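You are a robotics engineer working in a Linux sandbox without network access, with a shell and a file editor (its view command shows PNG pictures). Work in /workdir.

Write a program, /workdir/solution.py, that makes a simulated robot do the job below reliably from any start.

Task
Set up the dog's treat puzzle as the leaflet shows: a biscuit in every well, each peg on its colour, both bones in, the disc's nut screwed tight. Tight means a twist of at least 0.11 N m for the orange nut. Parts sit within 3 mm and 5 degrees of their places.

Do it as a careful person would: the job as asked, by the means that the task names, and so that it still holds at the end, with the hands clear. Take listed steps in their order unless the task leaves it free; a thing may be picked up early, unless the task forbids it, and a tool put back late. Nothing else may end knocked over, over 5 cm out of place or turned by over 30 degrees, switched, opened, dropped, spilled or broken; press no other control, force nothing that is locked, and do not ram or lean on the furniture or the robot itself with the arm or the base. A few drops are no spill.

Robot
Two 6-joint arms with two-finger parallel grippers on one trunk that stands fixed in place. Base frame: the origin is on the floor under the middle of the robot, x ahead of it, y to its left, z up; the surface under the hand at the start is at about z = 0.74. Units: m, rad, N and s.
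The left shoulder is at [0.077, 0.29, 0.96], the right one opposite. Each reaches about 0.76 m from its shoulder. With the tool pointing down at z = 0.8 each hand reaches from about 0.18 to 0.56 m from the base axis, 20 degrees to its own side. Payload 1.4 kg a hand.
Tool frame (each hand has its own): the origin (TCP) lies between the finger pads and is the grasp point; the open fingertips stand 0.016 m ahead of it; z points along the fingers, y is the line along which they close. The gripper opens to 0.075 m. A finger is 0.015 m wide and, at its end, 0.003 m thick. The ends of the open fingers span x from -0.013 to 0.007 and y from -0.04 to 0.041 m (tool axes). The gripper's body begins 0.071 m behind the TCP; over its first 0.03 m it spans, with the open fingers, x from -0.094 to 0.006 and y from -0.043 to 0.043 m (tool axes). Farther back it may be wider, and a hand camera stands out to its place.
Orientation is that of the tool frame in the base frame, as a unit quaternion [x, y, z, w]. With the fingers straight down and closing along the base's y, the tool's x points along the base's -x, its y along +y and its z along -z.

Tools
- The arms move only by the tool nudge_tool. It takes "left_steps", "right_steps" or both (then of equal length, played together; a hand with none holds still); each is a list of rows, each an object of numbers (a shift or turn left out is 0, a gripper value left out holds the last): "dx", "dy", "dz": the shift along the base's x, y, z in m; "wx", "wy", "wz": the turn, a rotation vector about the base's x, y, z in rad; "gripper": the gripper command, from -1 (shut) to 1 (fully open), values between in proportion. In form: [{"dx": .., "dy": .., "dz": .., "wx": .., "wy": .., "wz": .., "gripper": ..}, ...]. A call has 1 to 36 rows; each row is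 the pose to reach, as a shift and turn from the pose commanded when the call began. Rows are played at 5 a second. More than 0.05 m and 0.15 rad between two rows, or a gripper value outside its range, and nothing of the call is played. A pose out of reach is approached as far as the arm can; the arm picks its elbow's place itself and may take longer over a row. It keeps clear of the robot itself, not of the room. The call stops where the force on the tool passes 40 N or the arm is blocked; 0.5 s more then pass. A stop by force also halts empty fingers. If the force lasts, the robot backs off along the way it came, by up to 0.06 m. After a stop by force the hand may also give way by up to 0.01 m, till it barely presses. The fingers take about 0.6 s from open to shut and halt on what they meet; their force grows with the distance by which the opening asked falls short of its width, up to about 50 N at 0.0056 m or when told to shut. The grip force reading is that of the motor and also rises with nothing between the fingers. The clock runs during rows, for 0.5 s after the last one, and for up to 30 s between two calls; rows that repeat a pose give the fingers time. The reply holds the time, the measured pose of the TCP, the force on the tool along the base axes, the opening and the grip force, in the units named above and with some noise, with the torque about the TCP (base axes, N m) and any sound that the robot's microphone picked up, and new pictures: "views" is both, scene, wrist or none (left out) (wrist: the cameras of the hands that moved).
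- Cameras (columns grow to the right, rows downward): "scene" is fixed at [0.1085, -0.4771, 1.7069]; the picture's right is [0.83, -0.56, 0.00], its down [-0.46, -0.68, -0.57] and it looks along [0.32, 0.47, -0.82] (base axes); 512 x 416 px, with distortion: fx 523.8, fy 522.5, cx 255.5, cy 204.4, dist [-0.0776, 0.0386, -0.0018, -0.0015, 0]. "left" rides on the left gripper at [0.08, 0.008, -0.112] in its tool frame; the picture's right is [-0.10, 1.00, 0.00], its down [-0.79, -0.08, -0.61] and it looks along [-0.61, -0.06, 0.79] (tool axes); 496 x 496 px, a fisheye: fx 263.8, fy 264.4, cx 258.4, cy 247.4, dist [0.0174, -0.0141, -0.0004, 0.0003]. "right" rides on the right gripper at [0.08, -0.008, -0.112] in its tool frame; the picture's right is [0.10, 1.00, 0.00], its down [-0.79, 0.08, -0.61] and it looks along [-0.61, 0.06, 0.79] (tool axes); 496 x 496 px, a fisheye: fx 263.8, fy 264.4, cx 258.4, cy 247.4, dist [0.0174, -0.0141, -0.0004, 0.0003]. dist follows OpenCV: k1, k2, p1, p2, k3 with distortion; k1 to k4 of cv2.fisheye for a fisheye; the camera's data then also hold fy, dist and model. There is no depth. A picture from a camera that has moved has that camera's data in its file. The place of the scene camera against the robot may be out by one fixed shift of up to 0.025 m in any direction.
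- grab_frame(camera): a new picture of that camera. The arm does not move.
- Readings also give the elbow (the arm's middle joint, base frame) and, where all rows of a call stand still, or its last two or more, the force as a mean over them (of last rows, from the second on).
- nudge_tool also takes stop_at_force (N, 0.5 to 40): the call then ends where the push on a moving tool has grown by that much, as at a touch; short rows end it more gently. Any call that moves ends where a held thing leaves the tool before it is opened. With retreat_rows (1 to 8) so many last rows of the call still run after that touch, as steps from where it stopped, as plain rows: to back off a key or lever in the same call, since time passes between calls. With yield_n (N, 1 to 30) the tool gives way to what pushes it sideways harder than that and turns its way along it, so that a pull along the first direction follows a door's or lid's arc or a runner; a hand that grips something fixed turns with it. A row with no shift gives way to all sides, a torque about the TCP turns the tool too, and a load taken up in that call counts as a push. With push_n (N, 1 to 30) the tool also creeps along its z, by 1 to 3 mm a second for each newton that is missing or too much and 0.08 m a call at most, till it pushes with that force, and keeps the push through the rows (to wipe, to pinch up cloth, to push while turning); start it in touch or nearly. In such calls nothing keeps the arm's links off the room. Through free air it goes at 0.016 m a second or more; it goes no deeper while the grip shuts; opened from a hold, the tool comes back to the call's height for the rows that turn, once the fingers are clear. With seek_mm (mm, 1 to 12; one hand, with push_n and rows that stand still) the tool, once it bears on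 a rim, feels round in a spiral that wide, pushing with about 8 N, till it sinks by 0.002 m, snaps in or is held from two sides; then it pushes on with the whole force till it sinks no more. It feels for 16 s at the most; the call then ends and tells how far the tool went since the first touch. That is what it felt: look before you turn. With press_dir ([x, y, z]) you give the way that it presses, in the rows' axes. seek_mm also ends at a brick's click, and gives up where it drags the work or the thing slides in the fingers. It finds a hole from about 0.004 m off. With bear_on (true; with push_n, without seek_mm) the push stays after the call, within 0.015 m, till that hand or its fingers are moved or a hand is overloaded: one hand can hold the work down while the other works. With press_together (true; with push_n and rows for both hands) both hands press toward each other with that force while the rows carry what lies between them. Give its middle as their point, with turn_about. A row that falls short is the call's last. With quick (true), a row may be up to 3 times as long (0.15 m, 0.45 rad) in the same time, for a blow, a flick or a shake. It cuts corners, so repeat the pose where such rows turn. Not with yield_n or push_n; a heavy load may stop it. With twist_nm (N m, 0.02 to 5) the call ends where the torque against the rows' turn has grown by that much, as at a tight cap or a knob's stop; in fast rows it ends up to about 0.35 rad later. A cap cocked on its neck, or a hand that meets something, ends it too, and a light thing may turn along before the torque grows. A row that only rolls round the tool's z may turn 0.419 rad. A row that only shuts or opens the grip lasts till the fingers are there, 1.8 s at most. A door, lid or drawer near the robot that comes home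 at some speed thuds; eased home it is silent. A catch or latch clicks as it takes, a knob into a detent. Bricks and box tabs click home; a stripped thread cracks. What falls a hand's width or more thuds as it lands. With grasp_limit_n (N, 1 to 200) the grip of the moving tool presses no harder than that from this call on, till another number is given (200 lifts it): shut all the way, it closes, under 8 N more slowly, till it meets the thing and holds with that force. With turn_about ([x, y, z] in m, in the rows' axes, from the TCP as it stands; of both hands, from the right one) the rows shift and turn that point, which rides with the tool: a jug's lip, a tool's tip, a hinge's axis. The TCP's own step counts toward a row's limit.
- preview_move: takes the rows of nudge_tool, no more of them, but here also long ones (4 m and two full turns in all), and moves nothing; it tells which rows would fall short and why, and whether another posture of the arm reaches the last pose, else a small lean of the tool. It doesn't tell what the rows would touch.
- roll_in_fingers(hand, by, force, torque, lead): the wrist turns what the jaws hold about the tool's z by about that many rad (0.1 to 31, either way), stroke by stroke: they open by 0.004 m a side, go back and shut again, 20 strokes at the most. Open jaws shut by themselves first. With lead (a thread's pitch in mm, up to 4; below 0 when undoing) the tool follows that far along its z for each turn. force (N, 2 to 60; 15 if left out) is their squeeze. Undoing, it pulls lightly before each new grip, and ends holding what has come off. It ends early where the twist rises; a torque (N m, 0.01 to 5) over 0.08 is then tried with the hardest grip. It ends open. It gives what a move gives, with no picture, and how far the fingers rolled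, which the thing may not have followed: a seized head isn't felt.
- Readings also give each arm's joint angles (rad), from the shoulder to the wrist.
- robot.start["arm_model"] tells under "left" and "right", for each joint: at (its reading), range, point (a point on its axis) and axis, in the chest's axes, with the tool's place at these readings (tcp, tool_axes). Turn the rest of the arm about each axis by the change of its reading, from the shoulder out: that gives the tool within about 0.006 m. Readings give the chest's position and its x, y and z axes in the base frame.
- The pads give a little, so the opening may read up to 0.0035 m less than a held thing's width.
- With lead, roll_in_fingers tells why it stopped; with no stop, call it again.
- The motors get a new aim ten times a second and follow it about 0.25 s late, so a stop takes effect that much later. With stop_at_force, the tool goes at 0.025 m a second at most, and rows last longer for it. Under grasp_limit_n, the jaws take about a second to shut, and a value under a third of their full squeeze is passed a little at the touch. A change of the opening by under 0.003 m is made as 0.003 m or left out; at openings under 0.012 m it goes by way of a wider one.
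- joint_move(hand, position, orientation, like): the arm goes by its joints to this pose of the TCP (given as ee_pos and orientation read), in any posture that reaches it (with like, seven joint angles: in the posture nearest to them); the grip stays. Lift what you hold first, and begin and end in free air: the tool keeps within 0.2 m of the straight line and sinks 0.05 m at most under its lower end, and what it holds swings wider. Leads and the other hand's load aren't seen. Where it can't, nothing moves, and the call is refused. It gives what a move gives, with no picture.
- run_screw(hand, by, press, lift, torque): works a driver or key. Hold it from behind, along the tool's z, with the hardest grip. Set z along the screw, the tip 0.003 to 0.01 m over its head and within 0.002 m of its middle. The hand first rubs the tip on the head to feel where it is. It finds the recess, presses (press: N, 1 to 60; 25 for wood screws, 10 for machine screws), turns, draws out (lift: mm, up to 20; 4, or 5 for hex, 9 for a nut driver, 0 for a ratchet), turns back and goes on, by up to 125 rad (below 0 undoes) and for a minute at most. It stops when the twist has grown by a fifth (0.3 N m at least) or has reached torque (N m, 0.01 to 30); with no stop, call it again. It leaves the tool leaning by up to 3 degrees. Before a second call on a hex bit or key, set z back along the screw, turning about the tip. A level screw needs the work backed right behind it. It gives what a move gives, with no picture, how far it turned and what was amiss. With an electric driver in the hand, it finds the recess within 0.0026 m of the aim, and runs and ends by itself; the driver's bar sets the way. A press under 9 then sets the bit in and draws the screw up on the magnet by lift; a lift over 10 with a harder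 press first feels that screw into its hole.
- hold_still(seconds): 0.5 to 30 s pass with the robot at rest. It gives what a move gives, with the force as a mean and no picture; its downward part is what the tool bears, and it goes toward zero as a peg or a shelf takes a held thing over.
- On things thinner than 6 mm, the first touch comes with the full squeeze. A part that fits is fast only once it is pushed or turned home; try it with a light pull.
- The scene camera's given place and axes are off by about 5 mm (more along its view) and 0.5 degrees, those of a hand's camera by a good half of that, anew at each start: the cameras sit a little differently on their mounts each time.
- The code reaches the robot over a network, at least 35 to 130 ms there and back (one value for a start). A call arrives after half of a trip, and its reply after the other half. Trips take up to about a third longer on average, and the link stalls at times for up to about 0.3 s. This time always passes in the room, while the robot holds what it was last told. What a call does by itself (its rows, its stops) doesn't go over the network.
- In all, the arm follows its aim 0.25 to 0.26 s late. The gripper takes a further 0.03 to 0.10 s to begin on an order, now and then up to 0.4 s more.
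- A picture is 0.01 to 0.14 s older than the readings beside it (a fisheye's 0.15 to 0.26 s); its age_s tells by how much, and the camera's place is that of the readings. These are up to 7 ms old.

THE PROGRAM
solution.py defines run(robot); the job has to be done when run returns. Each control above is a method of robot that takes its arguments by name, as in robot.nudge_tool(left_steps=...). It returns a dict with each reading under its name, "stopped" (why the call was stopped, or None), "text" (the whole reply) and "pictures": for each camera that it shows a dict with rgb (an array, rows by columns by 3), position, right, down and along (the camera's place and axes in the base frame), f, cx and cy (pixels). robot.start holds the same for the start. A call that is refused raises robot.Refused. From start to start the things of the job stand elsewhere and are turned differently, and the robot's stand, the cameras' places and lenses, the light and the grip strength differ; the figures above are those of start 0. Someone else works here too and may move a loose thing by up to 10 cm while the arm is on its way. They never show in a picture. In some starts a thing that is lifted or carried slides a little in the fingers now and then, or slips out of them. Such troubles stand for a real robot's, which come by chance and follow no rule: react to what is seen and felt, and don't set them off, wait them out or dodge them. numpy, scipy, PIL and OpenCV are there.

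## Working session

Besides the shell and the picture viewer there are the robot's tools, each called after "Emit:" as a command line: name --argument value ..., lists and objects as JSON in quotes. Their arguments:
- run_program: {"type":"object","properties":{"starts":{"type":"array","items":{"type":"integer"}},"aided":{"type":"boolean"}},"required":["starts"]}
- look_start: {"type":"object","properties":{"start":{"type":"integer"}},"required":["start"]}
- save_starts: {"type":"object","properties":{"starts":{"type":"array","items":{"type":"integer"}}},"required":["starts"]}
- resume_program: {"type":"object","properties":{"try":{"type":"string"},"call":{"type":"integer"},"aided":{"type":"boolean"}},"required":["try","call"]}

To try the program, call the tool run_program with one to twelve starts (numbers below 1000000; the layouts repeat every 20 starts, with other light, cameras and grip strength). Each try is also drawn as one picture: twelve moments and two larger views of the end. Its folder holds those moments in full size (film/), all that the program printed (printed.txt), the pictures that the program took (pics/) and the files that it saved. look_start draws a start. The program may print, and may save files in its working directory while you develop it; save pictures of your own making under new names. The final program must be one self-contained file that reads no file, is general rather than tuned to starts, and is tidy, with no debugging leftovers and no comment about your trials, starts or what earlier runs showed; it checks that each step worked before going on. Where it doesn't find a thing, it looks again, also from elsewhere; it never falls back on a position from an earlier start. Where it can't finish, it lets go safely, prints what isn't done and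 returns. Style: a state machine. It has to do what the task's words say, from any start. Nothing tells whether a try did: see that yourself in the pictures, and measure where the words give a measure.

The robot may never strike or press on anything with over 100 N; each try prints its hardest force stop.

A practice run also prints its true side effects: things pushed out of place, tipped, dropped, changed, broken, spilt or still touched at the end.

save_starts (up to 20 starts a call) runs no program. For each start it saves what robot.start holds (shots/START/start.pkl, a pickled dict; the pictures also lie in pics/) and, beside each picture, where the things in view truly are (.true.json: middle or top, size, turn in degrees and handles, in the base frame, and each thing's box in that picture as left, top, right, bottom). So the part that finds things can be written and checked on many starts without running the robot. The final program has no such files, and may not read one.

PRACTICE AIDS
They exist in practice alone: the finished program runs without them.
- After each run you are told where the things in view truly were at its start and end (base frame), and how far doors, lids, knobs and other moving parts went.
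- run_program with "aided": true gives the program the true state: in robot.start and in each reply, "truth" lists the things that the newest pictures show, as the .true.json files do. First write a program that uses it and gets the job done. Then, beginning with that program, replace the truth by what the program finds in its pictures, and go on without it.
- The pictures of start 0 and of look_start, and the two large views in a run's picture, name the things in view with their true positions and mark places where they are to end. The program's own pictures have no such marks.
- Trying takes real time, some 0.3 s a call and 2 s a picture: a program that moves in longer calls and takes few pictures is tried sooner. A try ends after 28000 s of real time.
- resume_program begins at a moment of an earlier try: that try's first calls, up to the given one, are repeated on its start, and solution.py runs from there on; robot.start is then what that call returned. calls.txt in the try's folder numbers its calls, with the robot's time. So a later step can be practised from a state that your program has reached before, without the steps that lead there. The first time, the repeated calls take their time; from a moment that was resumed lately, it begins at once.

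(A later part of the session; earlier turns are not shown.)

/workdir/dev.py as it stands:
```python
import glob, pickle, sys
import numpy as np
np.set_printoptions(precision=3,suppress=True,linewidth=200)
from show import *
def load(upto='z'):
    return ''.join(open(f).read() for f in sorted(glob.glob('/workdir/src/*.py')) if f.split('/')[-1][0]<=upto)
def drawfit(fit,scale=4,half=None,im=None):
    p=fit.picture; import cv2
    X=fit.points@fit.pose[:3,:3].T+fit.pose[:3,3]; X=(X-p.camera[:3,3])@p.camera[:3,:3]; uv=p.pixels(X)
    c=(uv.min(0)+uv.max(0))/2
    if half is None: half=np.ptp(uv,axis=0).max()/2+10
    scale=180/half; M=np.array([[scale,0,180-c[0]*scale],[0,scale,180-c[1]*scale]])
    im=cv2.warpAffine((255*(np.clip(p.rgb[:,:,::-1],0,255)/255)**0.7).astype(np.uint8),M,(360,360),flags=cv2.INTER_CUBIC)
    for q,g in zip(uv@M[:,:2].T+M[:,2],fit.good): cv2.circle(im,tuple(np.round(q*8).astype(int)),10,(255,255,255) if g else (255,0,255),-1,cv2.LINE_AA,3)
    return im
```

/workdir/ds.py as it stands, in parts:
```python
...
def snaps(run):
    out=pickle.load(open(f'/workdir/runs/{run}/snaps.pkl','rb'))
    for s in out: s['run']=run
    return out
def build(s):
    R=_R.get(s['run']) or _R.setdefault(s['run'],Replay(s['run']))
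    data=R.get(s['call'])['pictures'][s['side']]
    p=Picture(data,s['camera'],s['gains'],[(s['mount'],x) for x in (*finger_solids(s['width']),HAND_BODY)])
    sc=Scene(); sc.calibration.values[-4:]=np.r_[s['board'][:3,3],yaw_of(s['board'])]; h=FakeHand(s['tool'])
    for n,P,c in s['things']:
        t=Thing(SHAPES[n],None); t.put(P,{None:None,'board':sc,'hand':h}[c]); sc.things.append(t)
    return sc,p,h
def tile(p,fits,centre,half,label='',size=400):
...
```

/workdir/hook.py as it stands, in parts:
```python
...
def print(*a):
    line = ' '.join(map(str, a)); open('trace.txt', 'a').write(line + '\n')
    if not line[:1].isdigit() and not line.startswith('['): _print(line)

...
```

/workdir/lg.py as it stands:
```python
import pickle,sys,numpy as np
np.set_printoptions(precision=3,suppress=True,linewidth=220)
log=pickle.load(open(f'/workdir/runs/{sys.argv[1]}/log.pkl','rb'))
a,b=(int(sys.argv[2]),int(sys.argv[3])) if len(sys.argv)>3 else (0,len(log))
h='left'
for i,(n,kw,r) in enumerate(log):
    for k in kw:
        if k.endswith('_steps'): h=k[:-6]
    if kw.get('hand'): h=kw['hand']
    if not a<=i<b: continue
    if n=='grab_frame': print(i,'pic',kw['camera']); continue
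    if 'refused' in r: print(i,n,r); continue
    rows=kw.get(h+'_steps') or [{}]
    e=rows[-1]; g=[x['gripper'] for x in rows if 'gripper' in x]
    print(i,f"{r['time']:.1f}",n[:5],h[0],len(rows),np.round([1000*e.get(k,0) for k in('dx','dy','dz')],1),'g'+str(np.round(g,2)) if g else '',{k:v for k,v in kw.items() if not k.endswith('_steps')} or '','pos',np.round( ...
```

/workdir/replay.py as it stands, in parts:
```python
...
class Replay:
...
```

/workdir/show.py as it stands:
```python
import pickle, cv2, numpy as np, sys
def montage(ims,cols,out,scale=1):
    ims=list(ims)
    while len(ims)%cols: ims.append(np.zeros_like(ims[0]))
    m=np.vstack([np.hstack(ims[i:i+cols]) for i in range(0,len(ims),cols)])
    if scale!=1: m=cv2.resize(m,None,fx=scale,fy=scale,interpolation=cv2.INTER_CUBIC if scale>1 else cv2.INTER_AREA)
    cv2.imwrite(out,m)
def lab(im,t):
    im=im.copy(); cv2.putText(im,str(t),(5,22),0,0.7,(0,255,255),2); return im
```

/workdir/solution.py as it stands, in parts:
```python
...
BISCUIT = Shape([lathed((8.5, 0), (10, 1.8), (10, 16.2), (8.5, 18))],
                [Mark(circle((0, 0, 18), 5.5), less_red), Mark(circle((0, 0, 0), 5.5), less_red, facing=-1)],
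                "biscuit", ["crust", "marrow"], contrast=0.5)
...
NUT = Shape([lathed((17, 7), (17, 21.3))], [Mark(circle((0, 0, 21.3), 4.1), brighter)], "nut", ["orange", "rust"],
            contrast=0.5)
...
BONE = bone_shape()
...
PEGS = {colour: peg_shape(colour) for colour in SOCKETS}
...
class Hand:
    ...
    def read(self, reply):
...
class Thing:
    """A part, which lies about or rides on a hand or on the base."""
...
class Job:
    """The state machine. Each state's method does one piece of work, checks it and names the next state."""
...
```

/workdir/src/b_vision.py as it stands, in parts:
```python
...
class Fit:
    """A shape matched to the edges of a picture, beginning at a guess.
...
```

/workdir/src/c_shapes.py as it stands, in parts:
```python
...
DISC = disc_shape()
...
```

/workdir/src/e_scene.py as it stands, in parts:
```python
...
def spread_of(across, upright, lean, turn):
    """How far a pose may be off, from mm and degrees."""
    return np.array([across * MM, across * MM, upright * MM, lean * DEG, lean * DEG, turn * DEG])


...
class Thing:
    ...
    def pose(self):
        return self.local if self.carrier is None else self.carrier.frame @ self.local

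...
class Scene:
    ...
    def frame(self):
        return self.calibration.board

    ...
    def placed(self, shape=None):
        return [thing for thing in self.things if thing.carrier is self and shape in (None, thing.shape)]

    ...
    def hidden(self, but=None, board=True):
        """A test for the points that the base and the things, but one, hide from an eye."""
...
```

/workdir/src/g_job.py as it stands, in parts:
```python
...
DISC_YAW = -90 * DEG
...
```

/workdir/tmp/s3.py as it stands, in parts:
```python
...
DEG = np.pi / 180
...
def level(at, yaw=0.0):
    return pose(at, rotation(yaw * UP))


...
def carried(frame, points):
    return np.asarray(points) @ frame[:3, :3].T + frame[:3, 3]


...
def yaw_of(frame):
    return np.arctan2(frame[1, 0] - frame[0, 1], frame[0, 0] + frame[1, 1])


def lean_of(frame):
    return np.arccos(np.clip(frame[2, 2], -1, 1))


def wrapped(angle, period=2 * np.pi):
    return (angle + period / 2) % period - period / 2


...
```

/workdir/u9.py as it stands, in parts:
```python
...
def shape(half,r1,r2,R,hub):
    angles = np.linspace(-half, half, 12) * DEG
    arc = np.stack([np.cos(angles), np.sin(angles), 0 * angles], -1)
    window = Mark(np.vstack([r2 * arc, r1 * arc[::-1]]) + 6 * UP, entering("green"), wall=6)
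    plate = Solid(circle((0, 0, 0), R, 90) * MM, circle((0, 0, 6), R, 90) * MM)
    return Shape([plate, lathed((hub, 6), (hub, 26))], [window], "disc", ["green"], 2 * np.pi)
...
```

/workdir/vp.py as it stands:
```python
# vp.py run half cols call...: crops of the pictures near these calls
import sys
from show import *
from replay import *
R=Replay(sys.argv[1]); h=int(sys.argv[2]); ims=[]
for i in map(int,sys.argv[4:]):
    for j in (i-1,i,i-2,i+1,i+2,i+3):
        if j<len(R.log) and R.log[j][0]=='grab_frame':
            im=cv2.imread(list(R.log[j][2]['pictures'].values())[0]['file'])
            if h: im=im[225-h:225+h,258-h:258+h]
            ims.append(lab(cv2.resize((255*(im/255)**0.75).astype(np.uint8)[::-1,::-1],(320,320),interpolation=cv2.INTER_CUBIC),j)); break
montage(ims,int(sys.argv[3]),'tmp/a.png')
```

```bash
cd /workdir && export OMP_NUM_THREADS=1 OPENBLAS_NUM_THREADS=1 && cat > u16.py <<'EOF'
# disc yaw through a run
import sys
from ds import *
for run in sys.argv[1:]:
    row=[]
    for s in snaps(run):
        if not any(n=='disc' and c=='board' for n,P,c in s['things']): continue
        if s['board_fit'] is None or s['board_fit'][0]<0.65: continue
        sc,p,h=build(s); d=sc.placed(DISC)[0]
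        fit=Fit(p,DISC,level(sc.frame[:3,3],yaw_of(d.pose)),spread_of(0.5,.3,.2,10),(8,5,3,2),sc.hidden(d))
        if fit.information[5,5]>1/(0.4*DEG)**2: row.append((s['call'],round(wrapped(yaw_of(fit.pose)-yaw_of(sc.frame)-DISC_YAW if 0 else yaw_of(fit.pose)-yaw_of(sc.frame)+np.pi/2)/DEG,1)))
    print(run,' '.join(f'{a}:{b}' for a,b in row))
EOF
python3 u16.py 024_start14 024_start13; python3 lg.py 024_start14 495 513; python3 lg.py 024_start14 606 634
```

```text
024_start14 421:-85.0 424:-84.6 427:-86.1 432:-86.4 441:-1.4 468:-1.9 479:-2.1 483:-2.2 487:-2.2 491:-2.1 494:-2.4 504:-2.1 509:-2.2 529:-2.2 549:-2.1 570:-2.2 591:-1.7 610:-2.0 617:-1.6 645:-0.6 649:-0.5 653:-0.6 657:-0.6 661:-0.6 664:-0.6 671:-0.6 675:-0.5 681:-0.5 698:-1.6 702:-1.1 706:-1.0 709:-1.1 715:-1.0 730:-1.5 734:-1.4 738:-1.5 741:-1.6 747:-1.5 768:-1.3 772:-1.2 776:-1.1 782:-1.7 807:-0.9 811:-1.0 815:-1.0 819:-1.0 826:3.0 834:3.0 840:3.0 843:2.7 846:2.9 850:0.9 853:3.0 856:2.6 859:2.9
024_start13 431:-83.2 434:-83.1 437:-84.4 442:-84.9 451:-2.1 454:-3.1 457:-3.6 465:-1.2 494:-1.8 502:-1.3 505:-2.0 509:-2.2 513:-2.0 516:-1.1 526:-1.8 531:-1.0 552:-1.4 571:-1.2 592:-1.1 613:-1.1 633:-1.1 639:-1.2 667:-0.1 671:-0.2 675:-0.0 679:-0.1 683:-0.1 687:-0.1 693:0.2 710:-3.0 714:-0.4 718:-0.2 722:-0.4 725:-0.5 731:-0.4 746:-0.7 750:-0.5 753:-0.5 759:-0.9 777:-0.5 781:-0.6 785:-0.4 788:-0.4 794:-1.1 814:-0.2 818:-0.0 822:-0.0 825:-0.0 832:-0.1 840:-0.1 846:-0.5 849:-1.0 852:-0.2 856:-2.6 859:-0.4 862:-0.8 865:-0.9
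495 870.2 nudge l 4 [-0.4 -0.7 -3. ]   pos [528.3  78.5 835.7] F [1.8, -0.7, 3.7] Tz -0.02 w 0.0325 14.5  
496 874.9 nudge l 20 [-1.9  6.1 -0.6]   pos [526.8  85.3 834.3] F [-0.56, 0.25, 2.27] Tz 0.0 w 0.0325 14.8  
497 876.8 nudge l 6 [ 0.3  0.6 18.5]   pos [527.2  86.1 835.6] F [4.3, -1.6, -3.3] Tz 0.01 w 0.0325 14.1  
498 878.4 nudge l 5 [ -0.   -0.  -12.1]   pos [526.7  85.  834.8] F [4.8, -2.5, 3.4] Tz 0.01 w 0.0325 14.2  
499 879.4 nudge l 2 [-1.5 -0.7  0.1]   pos [526.4  84.7 834.8] F [2.0, -1.0, 1.6] Tz 0.01 w 0.0325 14.4  
500 880.6 nudge l 2 [0. 0. 0.] g[0.4]  pos [526.4  84.9 834.7] F [-0.01, 0.12, 0.12] Tz 0.01 w 0.0525 0.1  
501 882.5 nudge l 6 [ 1.2  0.6 40.2]   pos [528.2  85.3 873.3] F [-4.5, 0.6, 0.0] Tz -0.01 w 0.0525 0.1  
502 886.8 nudge l 18 [  2.   -5.9 -11.8] g[0.49]  pos [530.1  80.3 864.3] F [-1.5, 1.7, -1.0] Tz 0.01 w 0.0556 0.1  
503 887.9 hold_ l 1 [0 0 0]  {'seconds': 0.5} pos [530.1  80.2 864.4] F [-1.86, 0.9, -0.42] Tz 0.0 w 0.0556 0.0  
504 pic left
505 889.3 nudge l 3 [-0.6 -1.3 -0.1]   pos [529.6  79.1 864.6] F [-1.9, 0.5, -0.4] Tz -0.01 w 0.0556 0.0  
506 890.6 nudge l 3 [-1.  -0.7 -1.1]   pos [528.6  77.4 864.4] F [0.3, 0.9, -0.1] Tz -0.02 w 0.0556 0.1  
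507 892.2 nudge l 5 [ -0.   -0.3 -25.2]   pos [527.9  77.6 838.4] F [-4.0, 3.6, 0.1] Tz 0.0 w 0.0556 0.0  
508 893.3 hold_ l 1 [0 0 0]  {'seconds': 0.5} pos [528.   77.7 838.6] F [-1.67, 0.69, -0.15] Tz 0.02 w 0.0556 0.0  
509 pic left
510 896.1 nudge l 2 [0. 0. 0.] g[-1.] {'grasp_limit_n': 10} pos [528.2  78.1 835.9] F [-1.3, 0.95, -0.07] Tz -0.04 w 0.0333 13.5  
511 901.2 nudge l 20 [-1.9  7.4 -1. ]  {'twist_nm': 0.15} pos [527.2  86.2 835.9] F [-2.65, 1.18, 0.19] Tz 0.0 w 0.0333 13.7  
512 902.4 nudge l 2 [0. 0. 0.] g[0.23]  pos [524.6  85.6 833.1] F [4.32, -1.92, 0.16] Tz -0.01 w 0.0462 0.0  
606 1171.8 nudge l 20 [-2.5  5.7 -0.5]  {'twist_nm': 0.15} pos [526.8  84.5 829.6] F [-2.55, 1.03, 0.09] Tz 0.01 w 0.0325 12.3  
607 1173.0 nudge l 2 [0. 0. 0.] g[0.23]  pos [527.1  84.3 830. ] F [-2.26, 0.82, -0.39] Tz 0.04 w 0.0455 0.0  
608 1177.7 nudge l 20 [ 2.6 -5.6  0.5]   pos [529.6  80.1 831.5] F [1.15, -0.41, 0.14] Tz -0.01 w 0.0455 0.0  
609 1178.8 hold_ l 1 [0 0 0]  {'seconds': 0.5} pos [529.5  80.1 831.5] F [0.29, 0.04, 0.35] Tz 0.01 w 0.0455 0.0  
610 pic left
611 1180.3 nudge l 3 [-0.9 -1.8 -0.6]   pos [528.8  78.3 830.7] F [-1.8, 0.6, 0.4] Tz 0.01 w 0.0455 0.0  
612 1182.1 nudge l 2 [0. 0. 0.] g[-1.] {'grasp_limit_n': 10} pos [528.9  78.2 830.9] F [-0.69, 0.8, 0.0] Tz 0.01 w 0.0322 9.7  
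613 1186.0 nudge l 20 [-1.7  7.4 -0.3]  {'twist_nm': 0.15} pos [527.   82.3 830.6] F [-0.3, 0.4, 0.1] Tz -0.05 w 0.0322 9.2  stopped in row 12 (left hand): the torque grew by the amount asked; the commanded pose is 
614 1187.2 nudge l 2 [0. 0. 0.] g[0.23]  pos [526.9  82.1 830.5] F [0.06, -0.18, 0.23] Tz 0.02 w 0.0462 0.1  
615 1190.5 nudge l 13 [ 1.9 -3.3 -1.3]   pos [530.3  79.5 831.5] F [-3.68, 2.29, -0.71] Tz 0.01 w 0.0462 0.0  
616 1191.6 hold_ l 1 [0 0 0]  {'seconds': 0.5} pos [530.3  79.4 831.5] F [-1.45, 0.97, 0.13] Tz -0.02 w 0.0462 0.1  
617 pic left
618 1193.0 nudge l 3 [-0.7 -1.7 -0. ]   pos [529.6  78.2 831.2] F [-1.4, 0.4, -0.5] Tz -0.02 w 0.0462 0.1  
619 1195.0 nudge l 2 [0. 0. 0.] g[-1.] {'grasp_limit_n': 10} pos [529.1  78.6 830.5] F [0.63, -0.11, -0.03] Tz 0.01 w 0.0333 11.1  
620 1196.0 nudge l 2 [0. 0. 0.] g[-1.] {'grasp_limit_n': 28} pos [529.   78.4 830.5] F [-0.17, 0.28, 0.76] Tz 0.04 w 0.0329 27.1  
621 1197.5 nudge l 4 [-0.1  0.1  0. ]   pos [528.9  78.3 830.7] F [3.98, -2.4, 1.34] Tz 0.17 w 0.0329 26.8  
622 1198.9 nudge l 4 [-0.1 -0.   0.2]   pos [528.9  78.6 830.4] F [-0.06, 0.51, -0.15] Tz 0.14 w 0.0329 26.9  
623 1200.3 nudge l 4 [-0.1  0.  -0. ]   pos [528.8  78.3 830.4] F [4.19, -2.08, 1.48] Tz 0.13 w 0.0329 26.8  
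624 1201.7 nudge l 4 [-0.1 -0.  -0. ]   pos [528.8  79.3 830.5] F [-3.44, 1.41, 0.05] Tz 0.15 w 0.0329 27.0  
625 1203.2 nudge l 4 [ 0.3  0.8 -0. ]   pos [528.6  79.  830.5] F [-0.23, -0.11, 0.18] Tz 0.18 w 0.0329 26.6  
626 1204.6 nudge l 4 [-0.   0.2 -0. ]   pos [528.5  79.  830.4] F [-4.26, 1.54, 0.01] Tz 0.31 w 0.0329 27.4  
627 1205.7 hold_ l 1 [0 0 0]  {'seconds': 0.5} pos [528.5  79.  830.4] F [-1.67, 0.08, 0.31] Tz 0.3 w 0.0329 27.6  
628 1206.7 nudge l 2 [0.5 0.6 1. ]   pos [528.7  79.3 830.8] F [1.4, -0.4, 0.3] Tz 0.0 w 0.0329 26.5  
629 1207.9 nudge l 2 [0. 0. 0.] g[0.41]  pos [528.7  79.2 831. ] F [-0.46, 0.19, -0.25] Tz 0.06 w 0.0528 0.1  
630 1209.8 nudge l 6 [ 0.6  0.3 39.8]   pos [528.9  80.1 867. ] F [0.7, 1.0, 0.2] Tz 0.0 w 0.0528 0.1  
631 1214.1 nudge l 15 [-58.7 250.7 -49.5] g[0.49]  pos [471.7 330.3 825.4] F [-0.2, -0.3, 1.4] Tz 0.03 w 0.056 0.0  
632 1215.2 hold_ l 1 [0 0 0]  {'seconds': 0.5} pos [471.6 330.4 825.5] F [0.03, -0.3, 0.63] Tz 0.01 w 0.056 0.1  
633 pic left
```

```bash
cd /workdir && export OMP_NUM_THREADS=1 OPENBLAS_NUM_THREADS=1 && awk '$1>=800 && $1<=845' runs/024_start14/trace.txt | grep -v -e state | cut -c1-170; python3 lg.py 024_start14 812 842; python3 vp.py 024_start14 0 4 815 819 826 834; grep -h -e "sits" runs/024_start14/trace.txt | tail -8
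```

```text
801 settle  [0.8, 0.6, 1.4, -3.2, -2.5, 1.2] 5
802 width bone [13.6]
805 fits bone [] 0.98 160 0.98 158
805 load bone [8.4, -0.0, 29.1] 0.9
808 fits bone [] 0.93 151 0.93 152
808 load bone [8.5, -0.1, 28.8] 0.27
812 fits bone [] 0.99 161 0.99 161
812 load bone [8.6, -0.1, 28.8] 0.31
812 bring bone [-0.2, 1.4, -3.8, -1.7, -5.1, -1.4] [-1.6 -0.3  2.2]
816 fits bone [] 1.0 162 1.0 162
816 load bone [8.6, -0.1, 28.9] 0.4
816 bring bone [-0.5, -0.1, -1.3, -6.7, 1.8, -1.9] [-1.8  1.  -1.2]
820 fits bone [] 0.99 162 0.99 160
820 load bone [8.8, -0.1, 28.6] 0.83
820 sink bone [-2.8, -2.9, -4.5, -14.0, -4.1, -3.0] [-1.29, -0.78, 3.19]
820 slide bone [-2.8, -2.9, -4.5, -14.0, -4.1, -3.0] [0. 0.] [-1.29, -0.78, 3.19]
821 slide bone [-3.1, -2.6, -4.2, -17.3, 16.7, -1.1] [-2.8 -2.9] [-0.1, 0.6, 2.4]
822 slide bone [-3.1, -2.4, -4.4, -27.5, 31.1, -1.0] [-6.  -5.5] [1.4, 1.1, 0.2]
823 slide bone [-1.2, -1.1, -4.5, -33.1, 37.6, 0.8] [-9.1 -7.9] [1.9, 1.0, 1.1]
827 fits bone [] 0.99 162 0.99 163
827 load bone [9.2, 0.3, 28.3] 1.48
827 sink bone [-3.0, -2.9, -4.5, -24.2, -9.1, 1.5] [-2.37, -2.05, 3.41]
827 slide bone [-3.0, -2.9, -4.5, -24.2, -9.1, 1.5] [0. 0.] [-2.37, -2.05, 3.41]
828 slide bone [-3.2, -2.9, -4.9, -25.5, 26.5, 2.5] [-3.  -2.9] [0.6, 1.5, 3.2]
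829 slide bone [-3.1, -2.8, -4.9, -32.3, 35.7, 2.3] [-6.1 -5.8] [1.5, 1.3, 1.9]
830 slide bone [-1.1, -1.0, -5.1, -35.1, 41.3, 1.2] [-9.2 -8.6] [2.0, 0.6, 1.0]
835 fits bone [] 0.99 127 0.99 125
835 load bone [9.5, 0.3, 28.1] 0.63
835 sink bone [-3.2, 0.0, 0.6, -10.1, -4.3, 2.1] [-1.46, -1.34, 1.81]
841 sits bone [1.0, -0.2, -0.2, -3.6, 1.7, -0.3] (0.99, 152)
844 sits bone [0.1, 0.3, -0.3, -3.6, -0.7, 4.5] (0.98, 154)
812 1446.5 nudge r 4 [-0.2  1.6  6.9]   pos [469.2 -20.3 819. ] F [2.1, 0.8, 0.5] Tz 0.02 w 0.0136 16.0  
813 1447.9 nudge r 4 [-0.   0.1 -9.9]   pos [470.5 -19.1 815.7] F [0.8, -0.1, -0.7] Tz -0.01 w 0.0136 16.4  
814 1449.0 hold_ r 1 [0 0 0]  {'seconds': 0.5} pos [470.5 -19.1 815.7] F [0.04, -0.12, 0.11] Tz 0.01 w 0.0136 16.0  
815 pic right
816 1451.2 nudge r 6 [ -0.3   0.2 -15.6]   pos [472.5 -17.3 808.3] F [-0.3, -0.6, 2.9] Tz 0.04 w 0.0136 16.0  
817 1452.4 nudge r 3 [ 0.  -0.  -0.3]   pos [472.6 -17.4 808.3] F [-0.3, -1.0, 3.1] Tz 0.02 w 0.0136 16.1  
818 1453.5 hold_ r 1 [0 0 0]  {'seconds': 0.5} pos [472.6 -17.4 808.3] F [-1.29, -0.78, 3.19] Tz 0.0 w 0.0136 16.3  
819 pic right
820 1455.2 nudge r 4 [-3.1 -3.7  2.7]   pos [472.3 -17.6 808.3] F [-0.1, 0.6, 2.4] Tz 0.06 w 0.0136 16.3  
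821 1456.5 nudge r 3 [-3.1 -2.5  0.3]   pos [472.  -18.3 808.5] F [1.4, 1.1, 0.2] Tz 0.0 w 0.0136 16.1  
822 1457.7 nudge r 3 [-3.  -2.7 -0. ]   pos [470.  -19.9 808.6] F [1.9, 1.0, 1.1] Tz 0.02 w 0.0136 15.8  
823 1458.9 nudge r 3 [-1.2 -1.2 -0. ]   pos [470.  -20.2 808.7] F [2.6, 0.4, 1.4] Tz 0.01 w 0.0136 16.0  
824 1460.7 nudge r 6 [10.3  9.  -3.3]   pos [472.4 -17.4 807.7] F [-2.3, -2.7, 2.7] Tz -0.01 w 0.0136 16.1  
825 1461.8 hold_ r 1 [0 0 0]  {'seconds': 0.5} pos [472.5 -17.4 807.8] F [-2.37, -2.05, 3.41] Tz -0.01 w 0.0136 15.8  
826 pic right
827 1463.6 nudge r 4 [-3.7 -2.5  2.5]   pos [471.6 -17.4 808.4] F [0.6, 1.5, 3.2] Tz 0.04 w 0.0136 16.9  
828 1465.0 nudge r 4 [-3.1 -2.8  0.3]   pos [471.2 -17.7 808.5] F [1.5, 1.3, 1.9] Tz 0.01 w 0.0136 16.6  
829 1466.2 nudge r 3 [-3.1 -2.8 -0. ]   pos [469.3 -19.9 808.6] F [2.0, 0.6, 1.0] Tz 0.02 w 0.0136 16.4  
830 1467.5 nudge r 3 [-0.9 -1.3 -0. ]   pos [469.3 -20.3 808.7] F [2.1, 1.6, 1.6] Tz 0.05 w 0.0136 17.3  
831 1472.2 nudge r 20 [ 0.1 -0.2  0. ]   pos [469.6 -22.6 806.3] F [1.9, 1.2, -1.2] Tz 0.01 w 0.0136 16.6  
832 1474.0 nudge r 6 [10.5  9.2 -3.5]   pos [472.1 -19.7 803. ] F [-1.3, -1.4, 1.5] Tz 0.01 w 0.0136 16.4  
833 1475.1 hold_ r 1 [0 0 0]  {'seconds': 0.5} pos [472.1 -19.7 803. ] F [-1.46, -1.34, 1.81] Tz 0.0 w 0.0136 16.0  
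834 pic right
835 1476.9 nudge r 4 [2.3 0.7 5.7]   pos [473.  -20.7 803. ] F [-2.7, -1.2, 0.2] Tz -0.01 w 0.0136 16.0  
836 1478.1 nudge r 2 [0. 0. 0.] g[0.12]  pos [472.9 -20.3 803.3] F [-0.26, 0.21, 0.33] Tz 0.02 w 0.0423 0.0  
837 1479.9 nudge r 6 [ 1.1 -0.9 40.2]   pos [472.1 -22.7 835.9] F [-1.9, -0.9, -1.3] Tz -0.02 w 0.0423 0.1  
838 1482.2 nudge r 8 [ 3. -1. 17.]   pos [475.5 -22.8 856.3] F [0.0, 1.2, 0.3] Tz -0.04 w 0.0423 0.0  
839 1483.3 hold_ r 1 [0 0 0]  {'seconds': 0.5} pos [475.5 -22.9 856.2] F [0.96, 0.5, -0.03] Tz -0.02 w 0.0423 0.0  
840 pic right
841 1486.0 nudge r 9 [105.4  -0.7   1. ]   pos [582.4 -21.6 862.6] F [-0.2, 0.0, -0.3] Tz 0.02 w 0.0423 0.0  
748 sits red peg [-0.8, -0.4, -0.3, 1.0, -1.2, -3.2] (1.0, 44)
783 sits bone [-0.0, 0.3, -0.3, -3.0, -0.8, 4.4] (0.99, 155)
841 sits bone [1.0, -0.2, -0.2, -3.6, 1.7, -0.3] (0.99, 152)
844 sits bone [0.1, 0.3, -0.3, -3.6, -0.7, 4.5] (0.98, 154)
847 sits bone [1.0, -0.2, -0.3, -3.4, 2.0, 0.1] (0.99, 157)
851 sits blue peg [0.5, -0.2, 0.2, 0.1, 0.4, -258.9] (0.98, 45)
854 sits yellow peg [-0.2, -0.6, -0.1, 1.3, -0.5, -599.5] (0.88, 42)
857 sits red peg [-0.8, -0.4, -0.2, 1.5, -0.8, -480.8] (1.0, 46)
```

View /workdir/tmp/a.png

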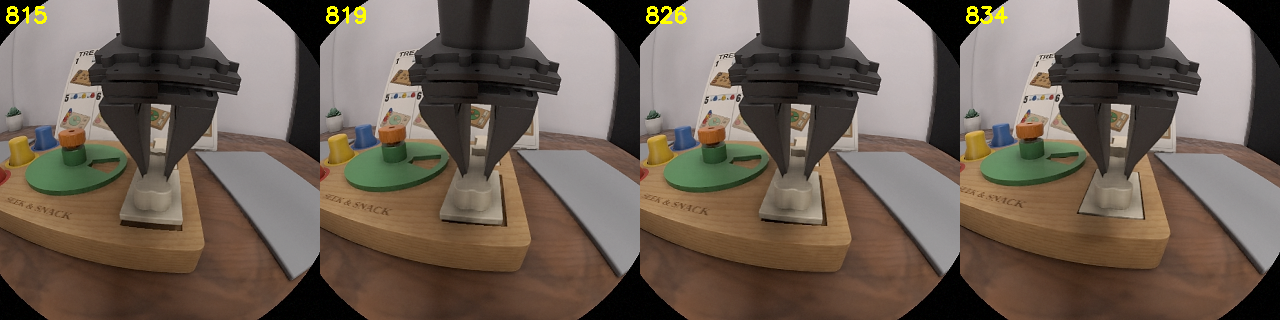

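```bash
cd /workdir && export OMP_NUM_THREADS=1 OPENBLAS_NUM_THREADS=1 && cat > u17.py <<'EOF'
import sys
from ds import *
out=[]
for s in snaps(sys.argv[1]):
    if s['call'] in map(int,sys.argv[3:]):
        sc,p,h=build(s)
        out.append(tile(p,[],carried(sc.frame,[0,-0.01,0.02]),int(sys.argv[2]),str(s['call']),600))
cv2.imwrite('tmp/a.png',np.hstack(out))
EOF
python3 u17.py 024_start14 70 819 826; ls runs/024_start14; sed -n 818,828p runs/024_start14/calls.txt | cut -c1-200
```

```text
calls.txt
film
film.png
log.pkl
pics
printed.txt
snaps.pkl
solution.py
trace.txt
818 1453.5 s hold_still
819 1453.6 s grab_frame
820 1455.2 s nudge_tool
821 1456.5 s nudge_tool
822 1457.7 s nudge_tool
823 1458.9 s nudge_tool
824 1460.7 s nudge_tool
825 1461.8 s hold_still
826 1462.0 s grab_frame
827 1463.6 s nudge_tool
828 1465.0 s nudge_tool
```

View /workdir/tmp/a.png

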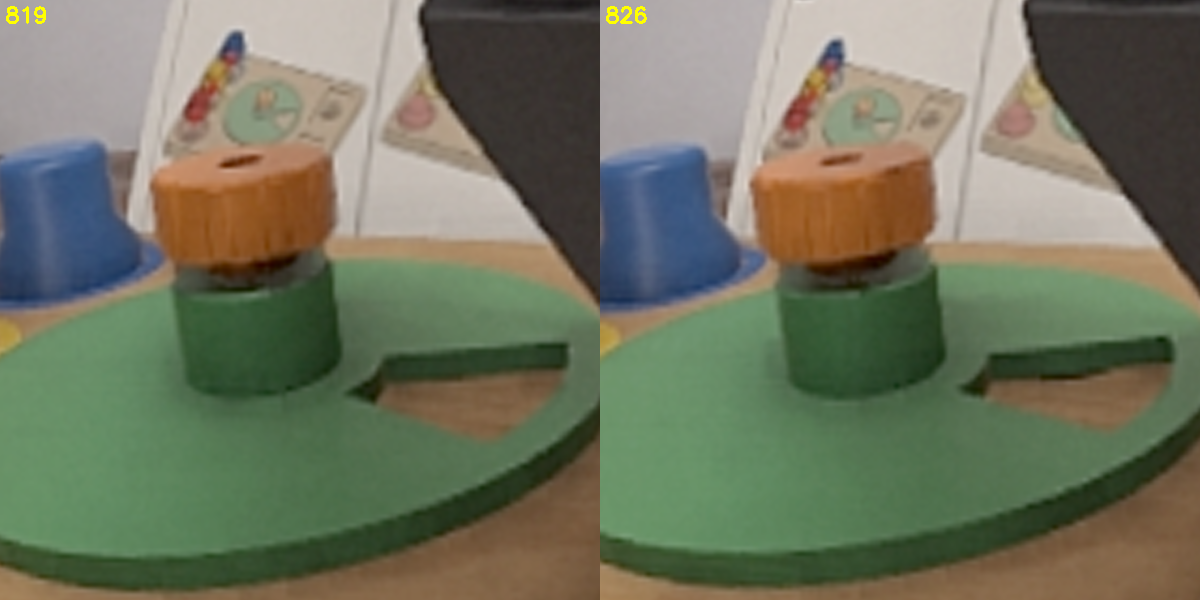

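```bash
cd /workdir && cat x4.py; cat u15.py; ls runs | tail -22; tail -3 runs/024_start14/calls.txt; ls *.py | tr '\n' ' '
```

```text
def run(robot):
    job = Job(robot); sc = job.scene; L, R = job.workers
    job.use(R).calibrate()
    for b, d in FIRST_LOOKS['right']: R.survey(b, d)
    rng = np.random.default_rng(1)
    goal = sc.place(BONE, *RECESSES[1], -SEAT_DEPTH)
    sc.things.remove(min(sc.loose(BONE), key=lambda t: t.pose[0, 3]))
    job.fetch(goal, 20 * MM)
    yaw = goal.local[:3, :3].copy()
    for k in range(14):
        bias = rng.normal(0, 1.2, 2) * (k >= 8)
        goal.local = pose(np.r_[np.add(RECESSES[k % 4 != 3], bias), -SEAT_DEPTH] * MM, yaw)
        trace('try', None, [], k, bias.round(1))
        R.bring(goal, SEAT_DEPTH * MM, 1 * MM)
        trace('result', None, [], R.sink(goal))
        R.lift_off()
    R.set_down(R.facing(job.free_spot(R.held)))
import sys,os,pickle
from replay import *
import numpy as np
np.set_printoptions(suppress=True,precision=3,linewidth=160)
run=sys.argv[1]
g={'__name__':'s'}; exec(compile(open(f'/workdir/runs/{run}/solution.py').read(),'solution.py','exec'),g)
g['trace']=lambda *a:None
R=Replay(run,int(sys.argv[2])); R.env=g
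job=g['Job'](R)
try: job.run()
except End as e: print('END',e)
h=job.worker.hand
print('faults',h.faults*1000); print('angles',h.angles,'lag',h.lag*1000)
print('cmd angles',h.arm.solve(h.command,h.angles))
t=h.tool
for d in (0,2,4,6,8,10,12):
    a,ok=h.angles_for(g['pose'](t[:3,3]+[d*.001,0,0],t[:3,:3])); print(d,a,ok,(h.arm.chain(a)[0][:3,3]-h.reading[:3,3])*1000)
pickle.dump((job.scene.calibration.values,h.angles,h.slack),open('tmp/cal.pkl','wb'))
015_start0
016_start0
017_start0
018_start0
019_start0
020_start1
020_start2
020_start3
020_start4
020_start5
020_start6
021_start7
021_start8
022_start7
023_start10
023_start11
023_start12
023_start9
024_start13
024_start14
024_start15
024_start16
858 1511.6 s hold_still
859 1511.7 s grab_frame
860 1516.3 s nudge_tool
cam.py dev.py ds.py ed.py edge.py errm.py errm2.py fing.py fr.py fr2.py fr3.py geo1.py geo2.py hook.py kin.py lg.py ov.py pics.py replay.py rp.py show.py shp.py snap.py solution.py t1.py t10.py t11.py t12.py t13.py t14.py t15.py t16.py t17.py t18.py t2.py t3.py t4.py t5.py t6.py t7.py t8.py t9.py u1.py u10.py u11.py u12.py u13.py u14.py u15.py u16.py u17.py u2.py u3.py u4.py u5.py u6.py u7.py u8.py u9.py vp.py vw.py x1.py x2.py x3.py x4.py 
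```

```bash
cd /workdir && cat replay.py && cat > mkstate.py <<'EOF'
# mkstate.py run call: replays a try up to a call and writes tmp/state_<run>_<call>.py with restore(robot) -> Job
import sys,os,pickle,base64,zlib
from replay import *
import numpy as np
run,call=sys.argv[1],int(sys.argv[2])
os.makedirs('/workdir/tmp/w',exist_ok=True)
g={'__name__':'s'}; exec(compile(open(f'/workdir/runs/{run}/solution.py').read(),'solution.py','exec'),g)
g['trace']=lambda *a:None; g['print']=lambda *a:None
R=Replay(run,call); R.env=g
job=g['Job'](R)
try: job.run()
except End as e: print('END',e)
sc=job.scene
start={k:v for k,v in R.start.items() if k!='pictures'}
start['pictures']={k:{a:b for a,b in v.items() if a!='rgb'} for k,v in R.start['pictures'].items()}
hands=[w.hand for w in job.workers]
st=dict(start=start,values=sc.calibration.values,cov=sc.calibration.covariance,wells=job.empty_wells,worker=job.workers.index(job.worker),
  hands=[{k:getattr(h,k) for k in ('angles','slack','gains','reading','width','command','lag')} for h in hands],
  things=[(t.shape.name,t.local,None if t.carrier is None else 'board' if t.carrier is sc else hands.index(t.carrier)) for t in sc.things])
open(f'/workdir/tmp/state_{run}_{call}.py','w').write('''

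def restore(robot):
    import pickle, base64, zlib
    st = pickle.loads(zlib.decompress(base64.b64decode(%r)))
    robot.start = st['start']
    job = Job(robot); sc = job.scene
    sc.calibration.values, sc.calibration.covariance = st['values'], st['cov']
    job.empty_wells, job.worker = st['wells'], job.workers[st['worker']]
    for w, h in zip(job.workers, st['hands']): vars(w.hand).update(h)
    shapes = {s.name: s for s in (BISCUIT, NUT, DISC, BONE, *PEGS.values())}
    for n, local, c in st['things']:
        t = Thing(shapes[n], local); t.carrier = None if c is None else sc if c == 'board' else job.workers[c].hand
        sc.things.append(t)
    return job
''' % base64.b64encode(zlib.compress(pickle.dumps(st))).decode())
EOF
export OMP_NUM_THREADS=1 OPENBLAS_NUM_THREADS=1; time python3 mkstate.py 024_start14 860
```

```text
import pickle, glob, cv2
class End(BaseException): pass
class Replay:
    class Refused(Exception): pass
    def __init__(s,run,stop=None):
        s.log=pickle.load(open(f'/workdir/runs/{run}/log.pkl','rb')); s.i=0; s.stop=stop; s.env=None
        files={c:sorted(glob.glob(f'/workdir/runs/{run}/pics/*_{c}.png'),key=lambda f:int(f.split('/')[-1].split('_')[0])) for c in('left','right','scene')}
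        for n,kw,r in s.log:
            for c,v in (r.get('pictures') or {}).items(): v['file']=files[c].pop(0)
        s.start=s.get(0)
    def get(s,i):
        r=dict(s.log[i][2])
        if r.get('pictures'): r['pictures']={c:dict(v,rgb=cv2.imread(v['file'])[:,:,::-1].copy()) for c,v in r['pictures'].items()}
        return r
    def __getattr__(s,name):
        def call(**kw):
            s.i+=1
            if s.i>=len(s.log) or (s.stop and s.i>s.stop): raise End('end')
            if s.log[s.i][0]!=name: raise End(f'diverged at {s.i}: {name} vs {s.log[s.i][0]}')
            if 'refused' in s.log[s.i][2]: raise s.Refused(s.log[s.i][2]['refused'])
            r=s.get(s.i)
            if s.env is not None:
                s.env['CALLS']=s.i+1; s.env['LAST']=r
                if r.get('truth'): s.env['TRUTH']=r['truth']
            return r
        return call
real	3m19.125s
user	3m17.779s
sys	0m0.463s
```

```bash
cd /workdir && export OMP_NUM_THREADS=1 OPENBLAS_NUM_THREADS=1 && python3 lg.py 024_start16 782 800; cat > u18.py <<'EOF'
import sys
from ds import *
out=[]
for s in snaps(sys.argv[1]):
    if s['call'] in map(int,sys.argv[4:]):
        sc,p,h=build(s)
        print(s['call'],s['board_fit'],(s['spread']*1000).round(1))
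        for r in s['refits']:
            if r['name']!=sys.argv[2]: continue
            t=sc.things[r['index']]
            print('  ',r['by'],r['seen'],(r['guess'][:3,3]*1000).round(1),(r['pose'][:3,3]*1000).round(1),round(lean_of(r['pose'])/DEG,1),round(yaw_of(r['pose'])/DEG,1))
            fit=Fit(p,t.shape,r['pose'],spread_of(.05,.05,.02,.02),(3,2),sc.hidden(t))
            out.append(tile(p,[fit],carried(r['pose'],t.shape.middle),int(sys.argv[3]),f"{s['call']} {fit.share:.2f}",400))
out+=[out[0]*0]*(-len(out)%4)
cv2.imwrite('tmp/a.png',np.vstack([np.hstack(out[k:k+4]) for k in range(0,len(out),4)]))
EOF
python3 u18.py 024_start16 bone 75 784 785 786 787 788 789 790 791 792 793 794 795 800 801 802 827
```

```text
782 1358.2 nudge l 13 [-171.   238.7  106.3]   pos [292.4 431.2 956.3] F [1.8, 1.0, -0.3] Tz 0.01 w 0.0558 0.1  
783 1362.9 nudge r 20 [ 349.1  313.5 -147.3] g[0.12]  pos [ 649.  -135.6  813.5] F [-2.4, -1.9, 0.2] Tz -0.01 w 0.0412 0.0  
784 1364.0 hold_ r 1 [0 0 0]  {'seconds': 0.5} pos [ 649.  -135.5  813.5] F [-2.41, -0.82, -0.12] Tz -0.02 w 0.0412 0.0  
785 pic right
786 1366.3 nudge r 5 [-2.3  6.4  3. ]   pos [ 642.4 -132.   807.5] F [3.5, 1.1, -0.5] Tz -0.04 w 0.0412 0.1  
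787 1367.8 nudge r 4 [-0.2  1.6  3.9]   pos [ 642.9 -130.1  810.2] F [-0.2, 0.8, 0.0] Tz 0.02 w 0.0412 0.2  
788 1369.4 nudge r 5 [  0.3  -0.8 -27. ]   pos [ 645.1 -128.1  795.2] F [-0.4, 0.5, 0.8] Tz 0.02 w 0.0412 0.1  
789 1370.6 hold_ r 1 [0 0 0]  {'seconds': 0.5} pos [ 645.1 -128.1  795.1] F [0.23, -0.12, 0.31] Tz 0.01 w 0.0412 0.1  
790 pic right
791 1372.4 nudge r 4 [ 2.2  0.7 -1.5]   pos [ 647.5 -128.4  792.2] F [-7.4, -1.4, 0.8] Tz -0.07 w 0.0412 0.0  
792 1373.8 nudge r 4 [-1.3 -3.9 -4.1]   pos [ 645.4 -132.3  785. ] F [0.9, 0.9, 0.3] Tz 0.0 w 0.0412 0.0  
793 1375.0 hold_ r 1 [0 0 0]  {'seconds': 0.5} pos [ 645.7 -131.9  786.6] F [-3.45, -0.86, 0.44] Tz 0.0 w 0.0412 0.1  
794 pic right
795 1377.5 nudge r 2 [0. 0. 0.] g[-1.] {'grasp_limit_n': 20} pos [ 644.3 -132.3  782.2] F [-0.07, 0.02, -0.17] Tz 0.0 w 0.0254 16.9  
796 1378.6 nudge r 2 [ 1.3  2.1 -2.9]   pos [ 646.3 -130.4  782.8] F [-0.6, 0.8, -0.5] Tz 0.04 w 0.0254 16.4  
797 1379.8 nudge r 2 [0. 0. 0.] g[0.21]  pos [ 646.4 -130.5  782.7] F [0.65, -0.15, 0.26] Tz 0.0 w 0.0453 0.0  
798 1381.7 nudge r 6 [ 0.5 -1.3 40.8]   pos [ 648.5 -131.7  820.7] F [0.3, -0.6, 0.0] Tz 0.02 w 0.0453 0.0  
799 1383.5 nudge r 5 [ 1.5 -1.9 85.9]   pos [ 648.6 -132.2  902.6] F [4.3, 2.0, 0.5] Tz -0.02 w 0.0453 0.0  
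785 (0.9150943396226415, 97) [0.4 0.5 0.4 1.4 1.7 1.7]
   take_stock True [ 652.  -143.   747.7] [ 651.  -139.2  751.5] 1.3 11.6
   take_stock True [ 655.1 -212.8  749.9] [ 656.1 -216.2  749.8] 0.9 10.8
790 (0.8888888888888888, 104) [0.4 0.5 0.4 1.2 1.6 1.7]
   close_in True [ 651.  -139.2  751.5] [ 652.2 -139.5  750.9] 0.3 11.6
794 (0.9017857142857143, 101) [0.4 0.5 0.3 1.2 1.5 1.6]
   close_in True [ 652.2 -139.5  750.9] [ 652.2 -138.9  750.8] 0.4 11.9
801 (0.9418604651162791, 162) [0.3 0.4 0.4 1.2 1.6 1.2]
   take_stock True [ 652.2 -138.9  750.8] [ 651.1 -139.1  749.9] 0.6 11.8
   take_stock True [ 656.1 -216.2  749.8] [ 658.2 -216.3  747. ] 0.4 12.0
827 (0.9090909090909091, 130) [0.4 0.5 0.3 1.1 1.4 1.3]
   close_in True [ 642.  -140.5  750.2] [ 642.2 -140.7  751. ] 0.2 11.5
```

View /workdir/tmp/a.png

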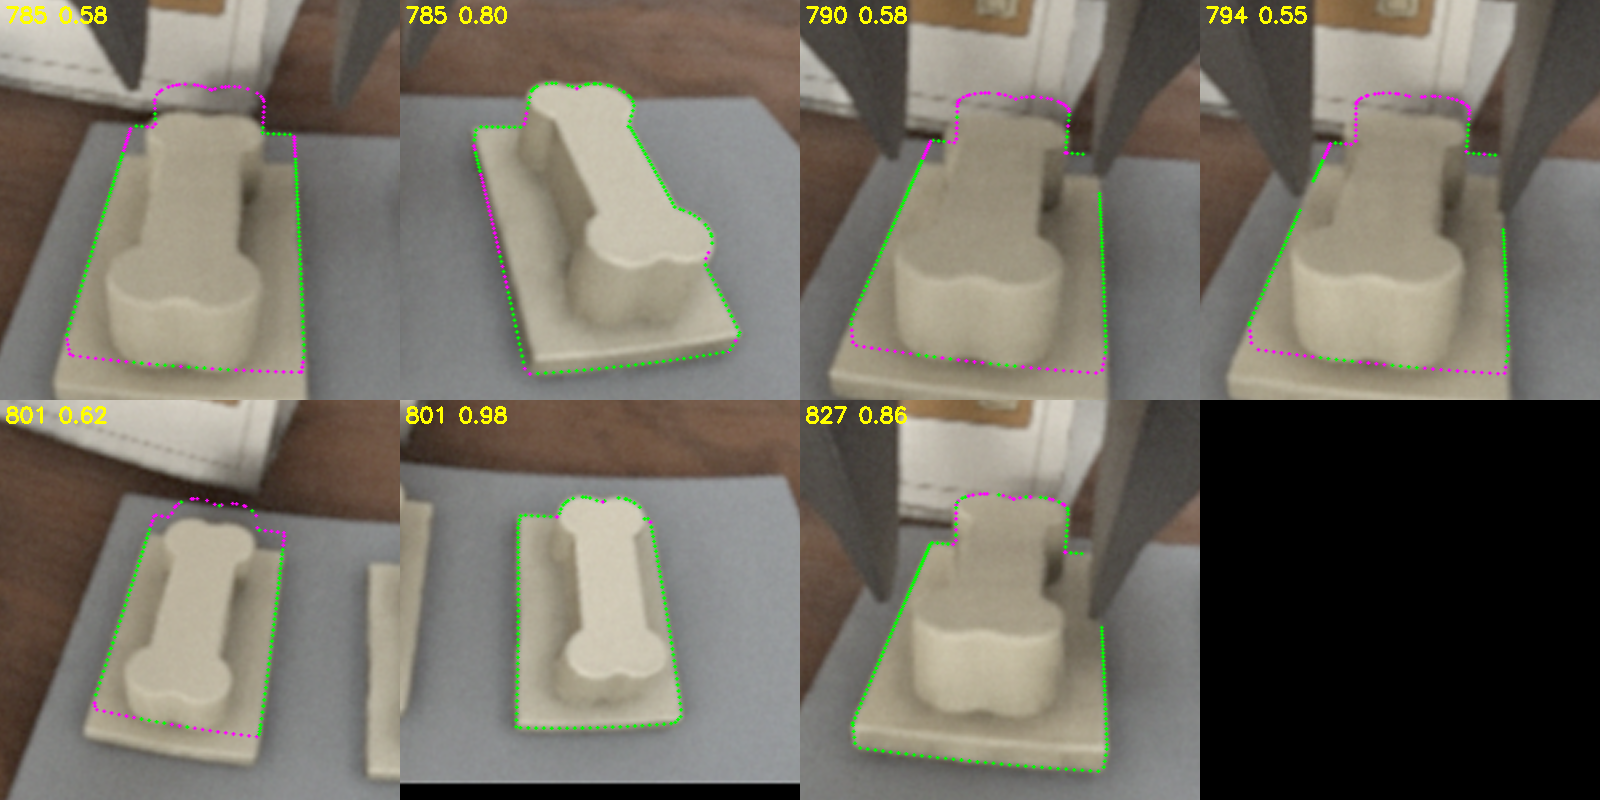

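```bash
cd /workdir && export OMP_NUM_THREADS=1 OPENBLAS_NUM_THREADS=1 && python3 lg.py 024_start14 66 86; python3 - <<'EOF'
from ds import *
out=[]
for s in snaps('024_start14'):
    if 55<s['call']<86:
        sc,p,h=build(s)
        print(s['call'],s['side'],s['board_fit'],[(P[:3,3]*1000).round().tolist() for n,P,c in s['things'] if n=='biscuit' and P[0,3]<0.47])
        for r in s['refits']:
            if r['name']=='biscuit' and r['guess'][0,3]<0.47: print('    ',r['seen'],(r['guess'][:3,3]*1000).round(1),(r['pose'][:3,3]*1000).round(1))
        if s['call']>68:
            f=Fit(p,BISCUIT,pose([.4451,-.1886,.7436]),spread_of(.05,.05,.02,.02),(3,2))
            out.append(tile(p,[f],[.445,-.189,.755],110,str(s['call']),400))
cv2.imwrite('tmp/a.png',np.hstack(out))
EOF
```

```text
66 98.8 hold_ r 1 [0 0 0]  {'seconds': 0.5} pos [ 502.  -420.2  900.8] F [-1.52, 0.61, -0.19] Tz 0.01 w 0.0749 0.0  
67 pic right
68 113.8 nudge r 9 [-204.1  -22.5   57.7]   pos [ 301.5 -444.8  956.2] F [1.7, -1.3, 0.1] Tz -0.03 w 0.0749 0.1  
69 119.7 nudge l 26 [ 142.1 -631.5 -162.4] g[0.07]  pos [ 437.3 -188.2  798.3] F [-1.5, 0.0, -0.1] Tz -0.02 w 0.0399 0.0  
70 120.8 hold_ l 1 [0 0 0]  {'seconds': 0.5} pos [ 437.3 -188.2  798.4] F [-0.54, 0.77, 0.33] Tz 0.0 w 0.0399 0.1  
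71 pic left
72 123.0 nudge l 2 [1.7 1.4 5.2]   pos [ 436.8 -186.   796.4] F [0.6, -0.3, 0.0] Tz -0.03 w 0.0399 0.0  
73 124.2 nudge l 2 [0. 0. 0.] g[0.6]  pos [ 436.5 -185.6  794.9] F [0.76, -0.71, -0.3] Tz 0.0 w 0.0598 0.0  
74 126.0 nudge l 6 [-0.5  3.3 36.5]   pos [ 435.2 -183.   827.3] F [0.0, 0.1, -0.7] Tz 0.02 w 0.0598 0.0  
75 127.9 nudge l 5 [-1.4  3.6 65.4]   pos [ 433.9 -180.   896.3] F [0.1, 0.8, -1.2] Tz 0.03 w 0.0598 0.1  
76 129.0 hold_ l 1 [0 0 0]  {'seconds': 0.5} pos [ 433.9 -180.   896.4] F [-0.49, 0.48, -0.54] Tz 0.0 w 0.0598 0.1  
77 pic left
78 133.0 nudge l 11 [-26.1  29.3 -16.5]   pos [ 410.1 -151.8  885.5] F [-2.4, 1.6, -1.2] Tz -0.02 w 0.0598 0.0  
79 134.1 hold_ l 1 [0 0 0]  {'seconds': 0.5} pos [ 410.1 -151.8  885.5] F [-1.01, 2.16, -0.53] Tz 0.01 w 0.0598 0.1  
80 pic left
81 139.3 nudge l 19 [ 1.8 -4.3 -3.4]   pos [ 411.3 -156.9  883.3] F [-1.3, 1.6, -1.0] Tz 0.03 w 0.0598 0.1  
82 140.4 hold_ l 1 [0 0 0]  {'seconds': 0.5} pos [ 411.3 -156.9  883.4] F [-1.51, 1.13, -0.62] Tz 0.03 w 0.0598 0.1  
83 pic left
84 176.3 nudge l 26 [-118.6  598.1   75.1]   pos [294.3 441.9 955.4] F [1.8, 1.2, 0.2] Tz -0.02 w 0.0598 0.0  
85 179.8 nudge r 14 [ 193.1  260.4 -161.6] g[0.07]  pos [ 492.9 -184.7  797.9] F [-0.6, -0.4, 0.4] Tz -0.02 w 0.0399 0.0  
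58 right (0.9883177570093458, 846) []
61 right (0.9643527204502814, 514) []
64 right (0.9298245614035088, 318) [[445.0, -191.0, 747.0]]
     True [ 445.4 -191.2  747.2] [ 445.1 -188.6  743.6]
67 right (0.0, 0) [[445.0, -189.0, 744.0], [457.0, -245.0, 742.0], [469.0, -301.0, 744.0]]
     True [ 457.4 -245.   741.7] [ 456.5 -243.5  747.4]
     True [ 468.7 -301.1  743.8] [ 468.4 -298.4  746.3]
71 left (1.0, 13) [[445.0, -189.0, 744.0], [456.0, -244.0, 747.0], [468.0, -298.0, 746.0]]
     False [ 445.1 -188.6  743.6] [ 445.1 -188.6  743.6]
     True [ 456.5 -243.5  747.4] [ 454.7 -256.1  748.9]
77 left (0.9795918367346939, 96) [[455.0, -256.0, 749.0], [468.0, -298.0, 746.0], [466.0, -205.0, 754.0]]
     True [ 454.7 -256.1  748.9] [ 455.5 -251.   746. ]
     True [ 468.4 -298.4  746.3] [ 466.2 -305.7  747.4]
     True [ 465.6 -205.   753.8] [ 470.7 -207.3  747.5]
80 left (0.8829516539440203, 347) [[455.0, -251.0, 746.0], [466.0, -306.0, 747.0]]
     True [ 455.5 -251.   746. ] [ 457.2 -246.8  748. ]
     True [ 466.2 -305.7  747.4] [ 469.6 -303.4  747.2]
83 left (0.0, 0) [[457.0, -247.0, 748.0], [470.0, -303.0, 747.0]]
     True [ 457.2 -246.8  748. ] [ 455.  -251.1  748.3]
     True [ 469.6 -303.4  747.2] [ 466.5 -307.2  748.6]
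```

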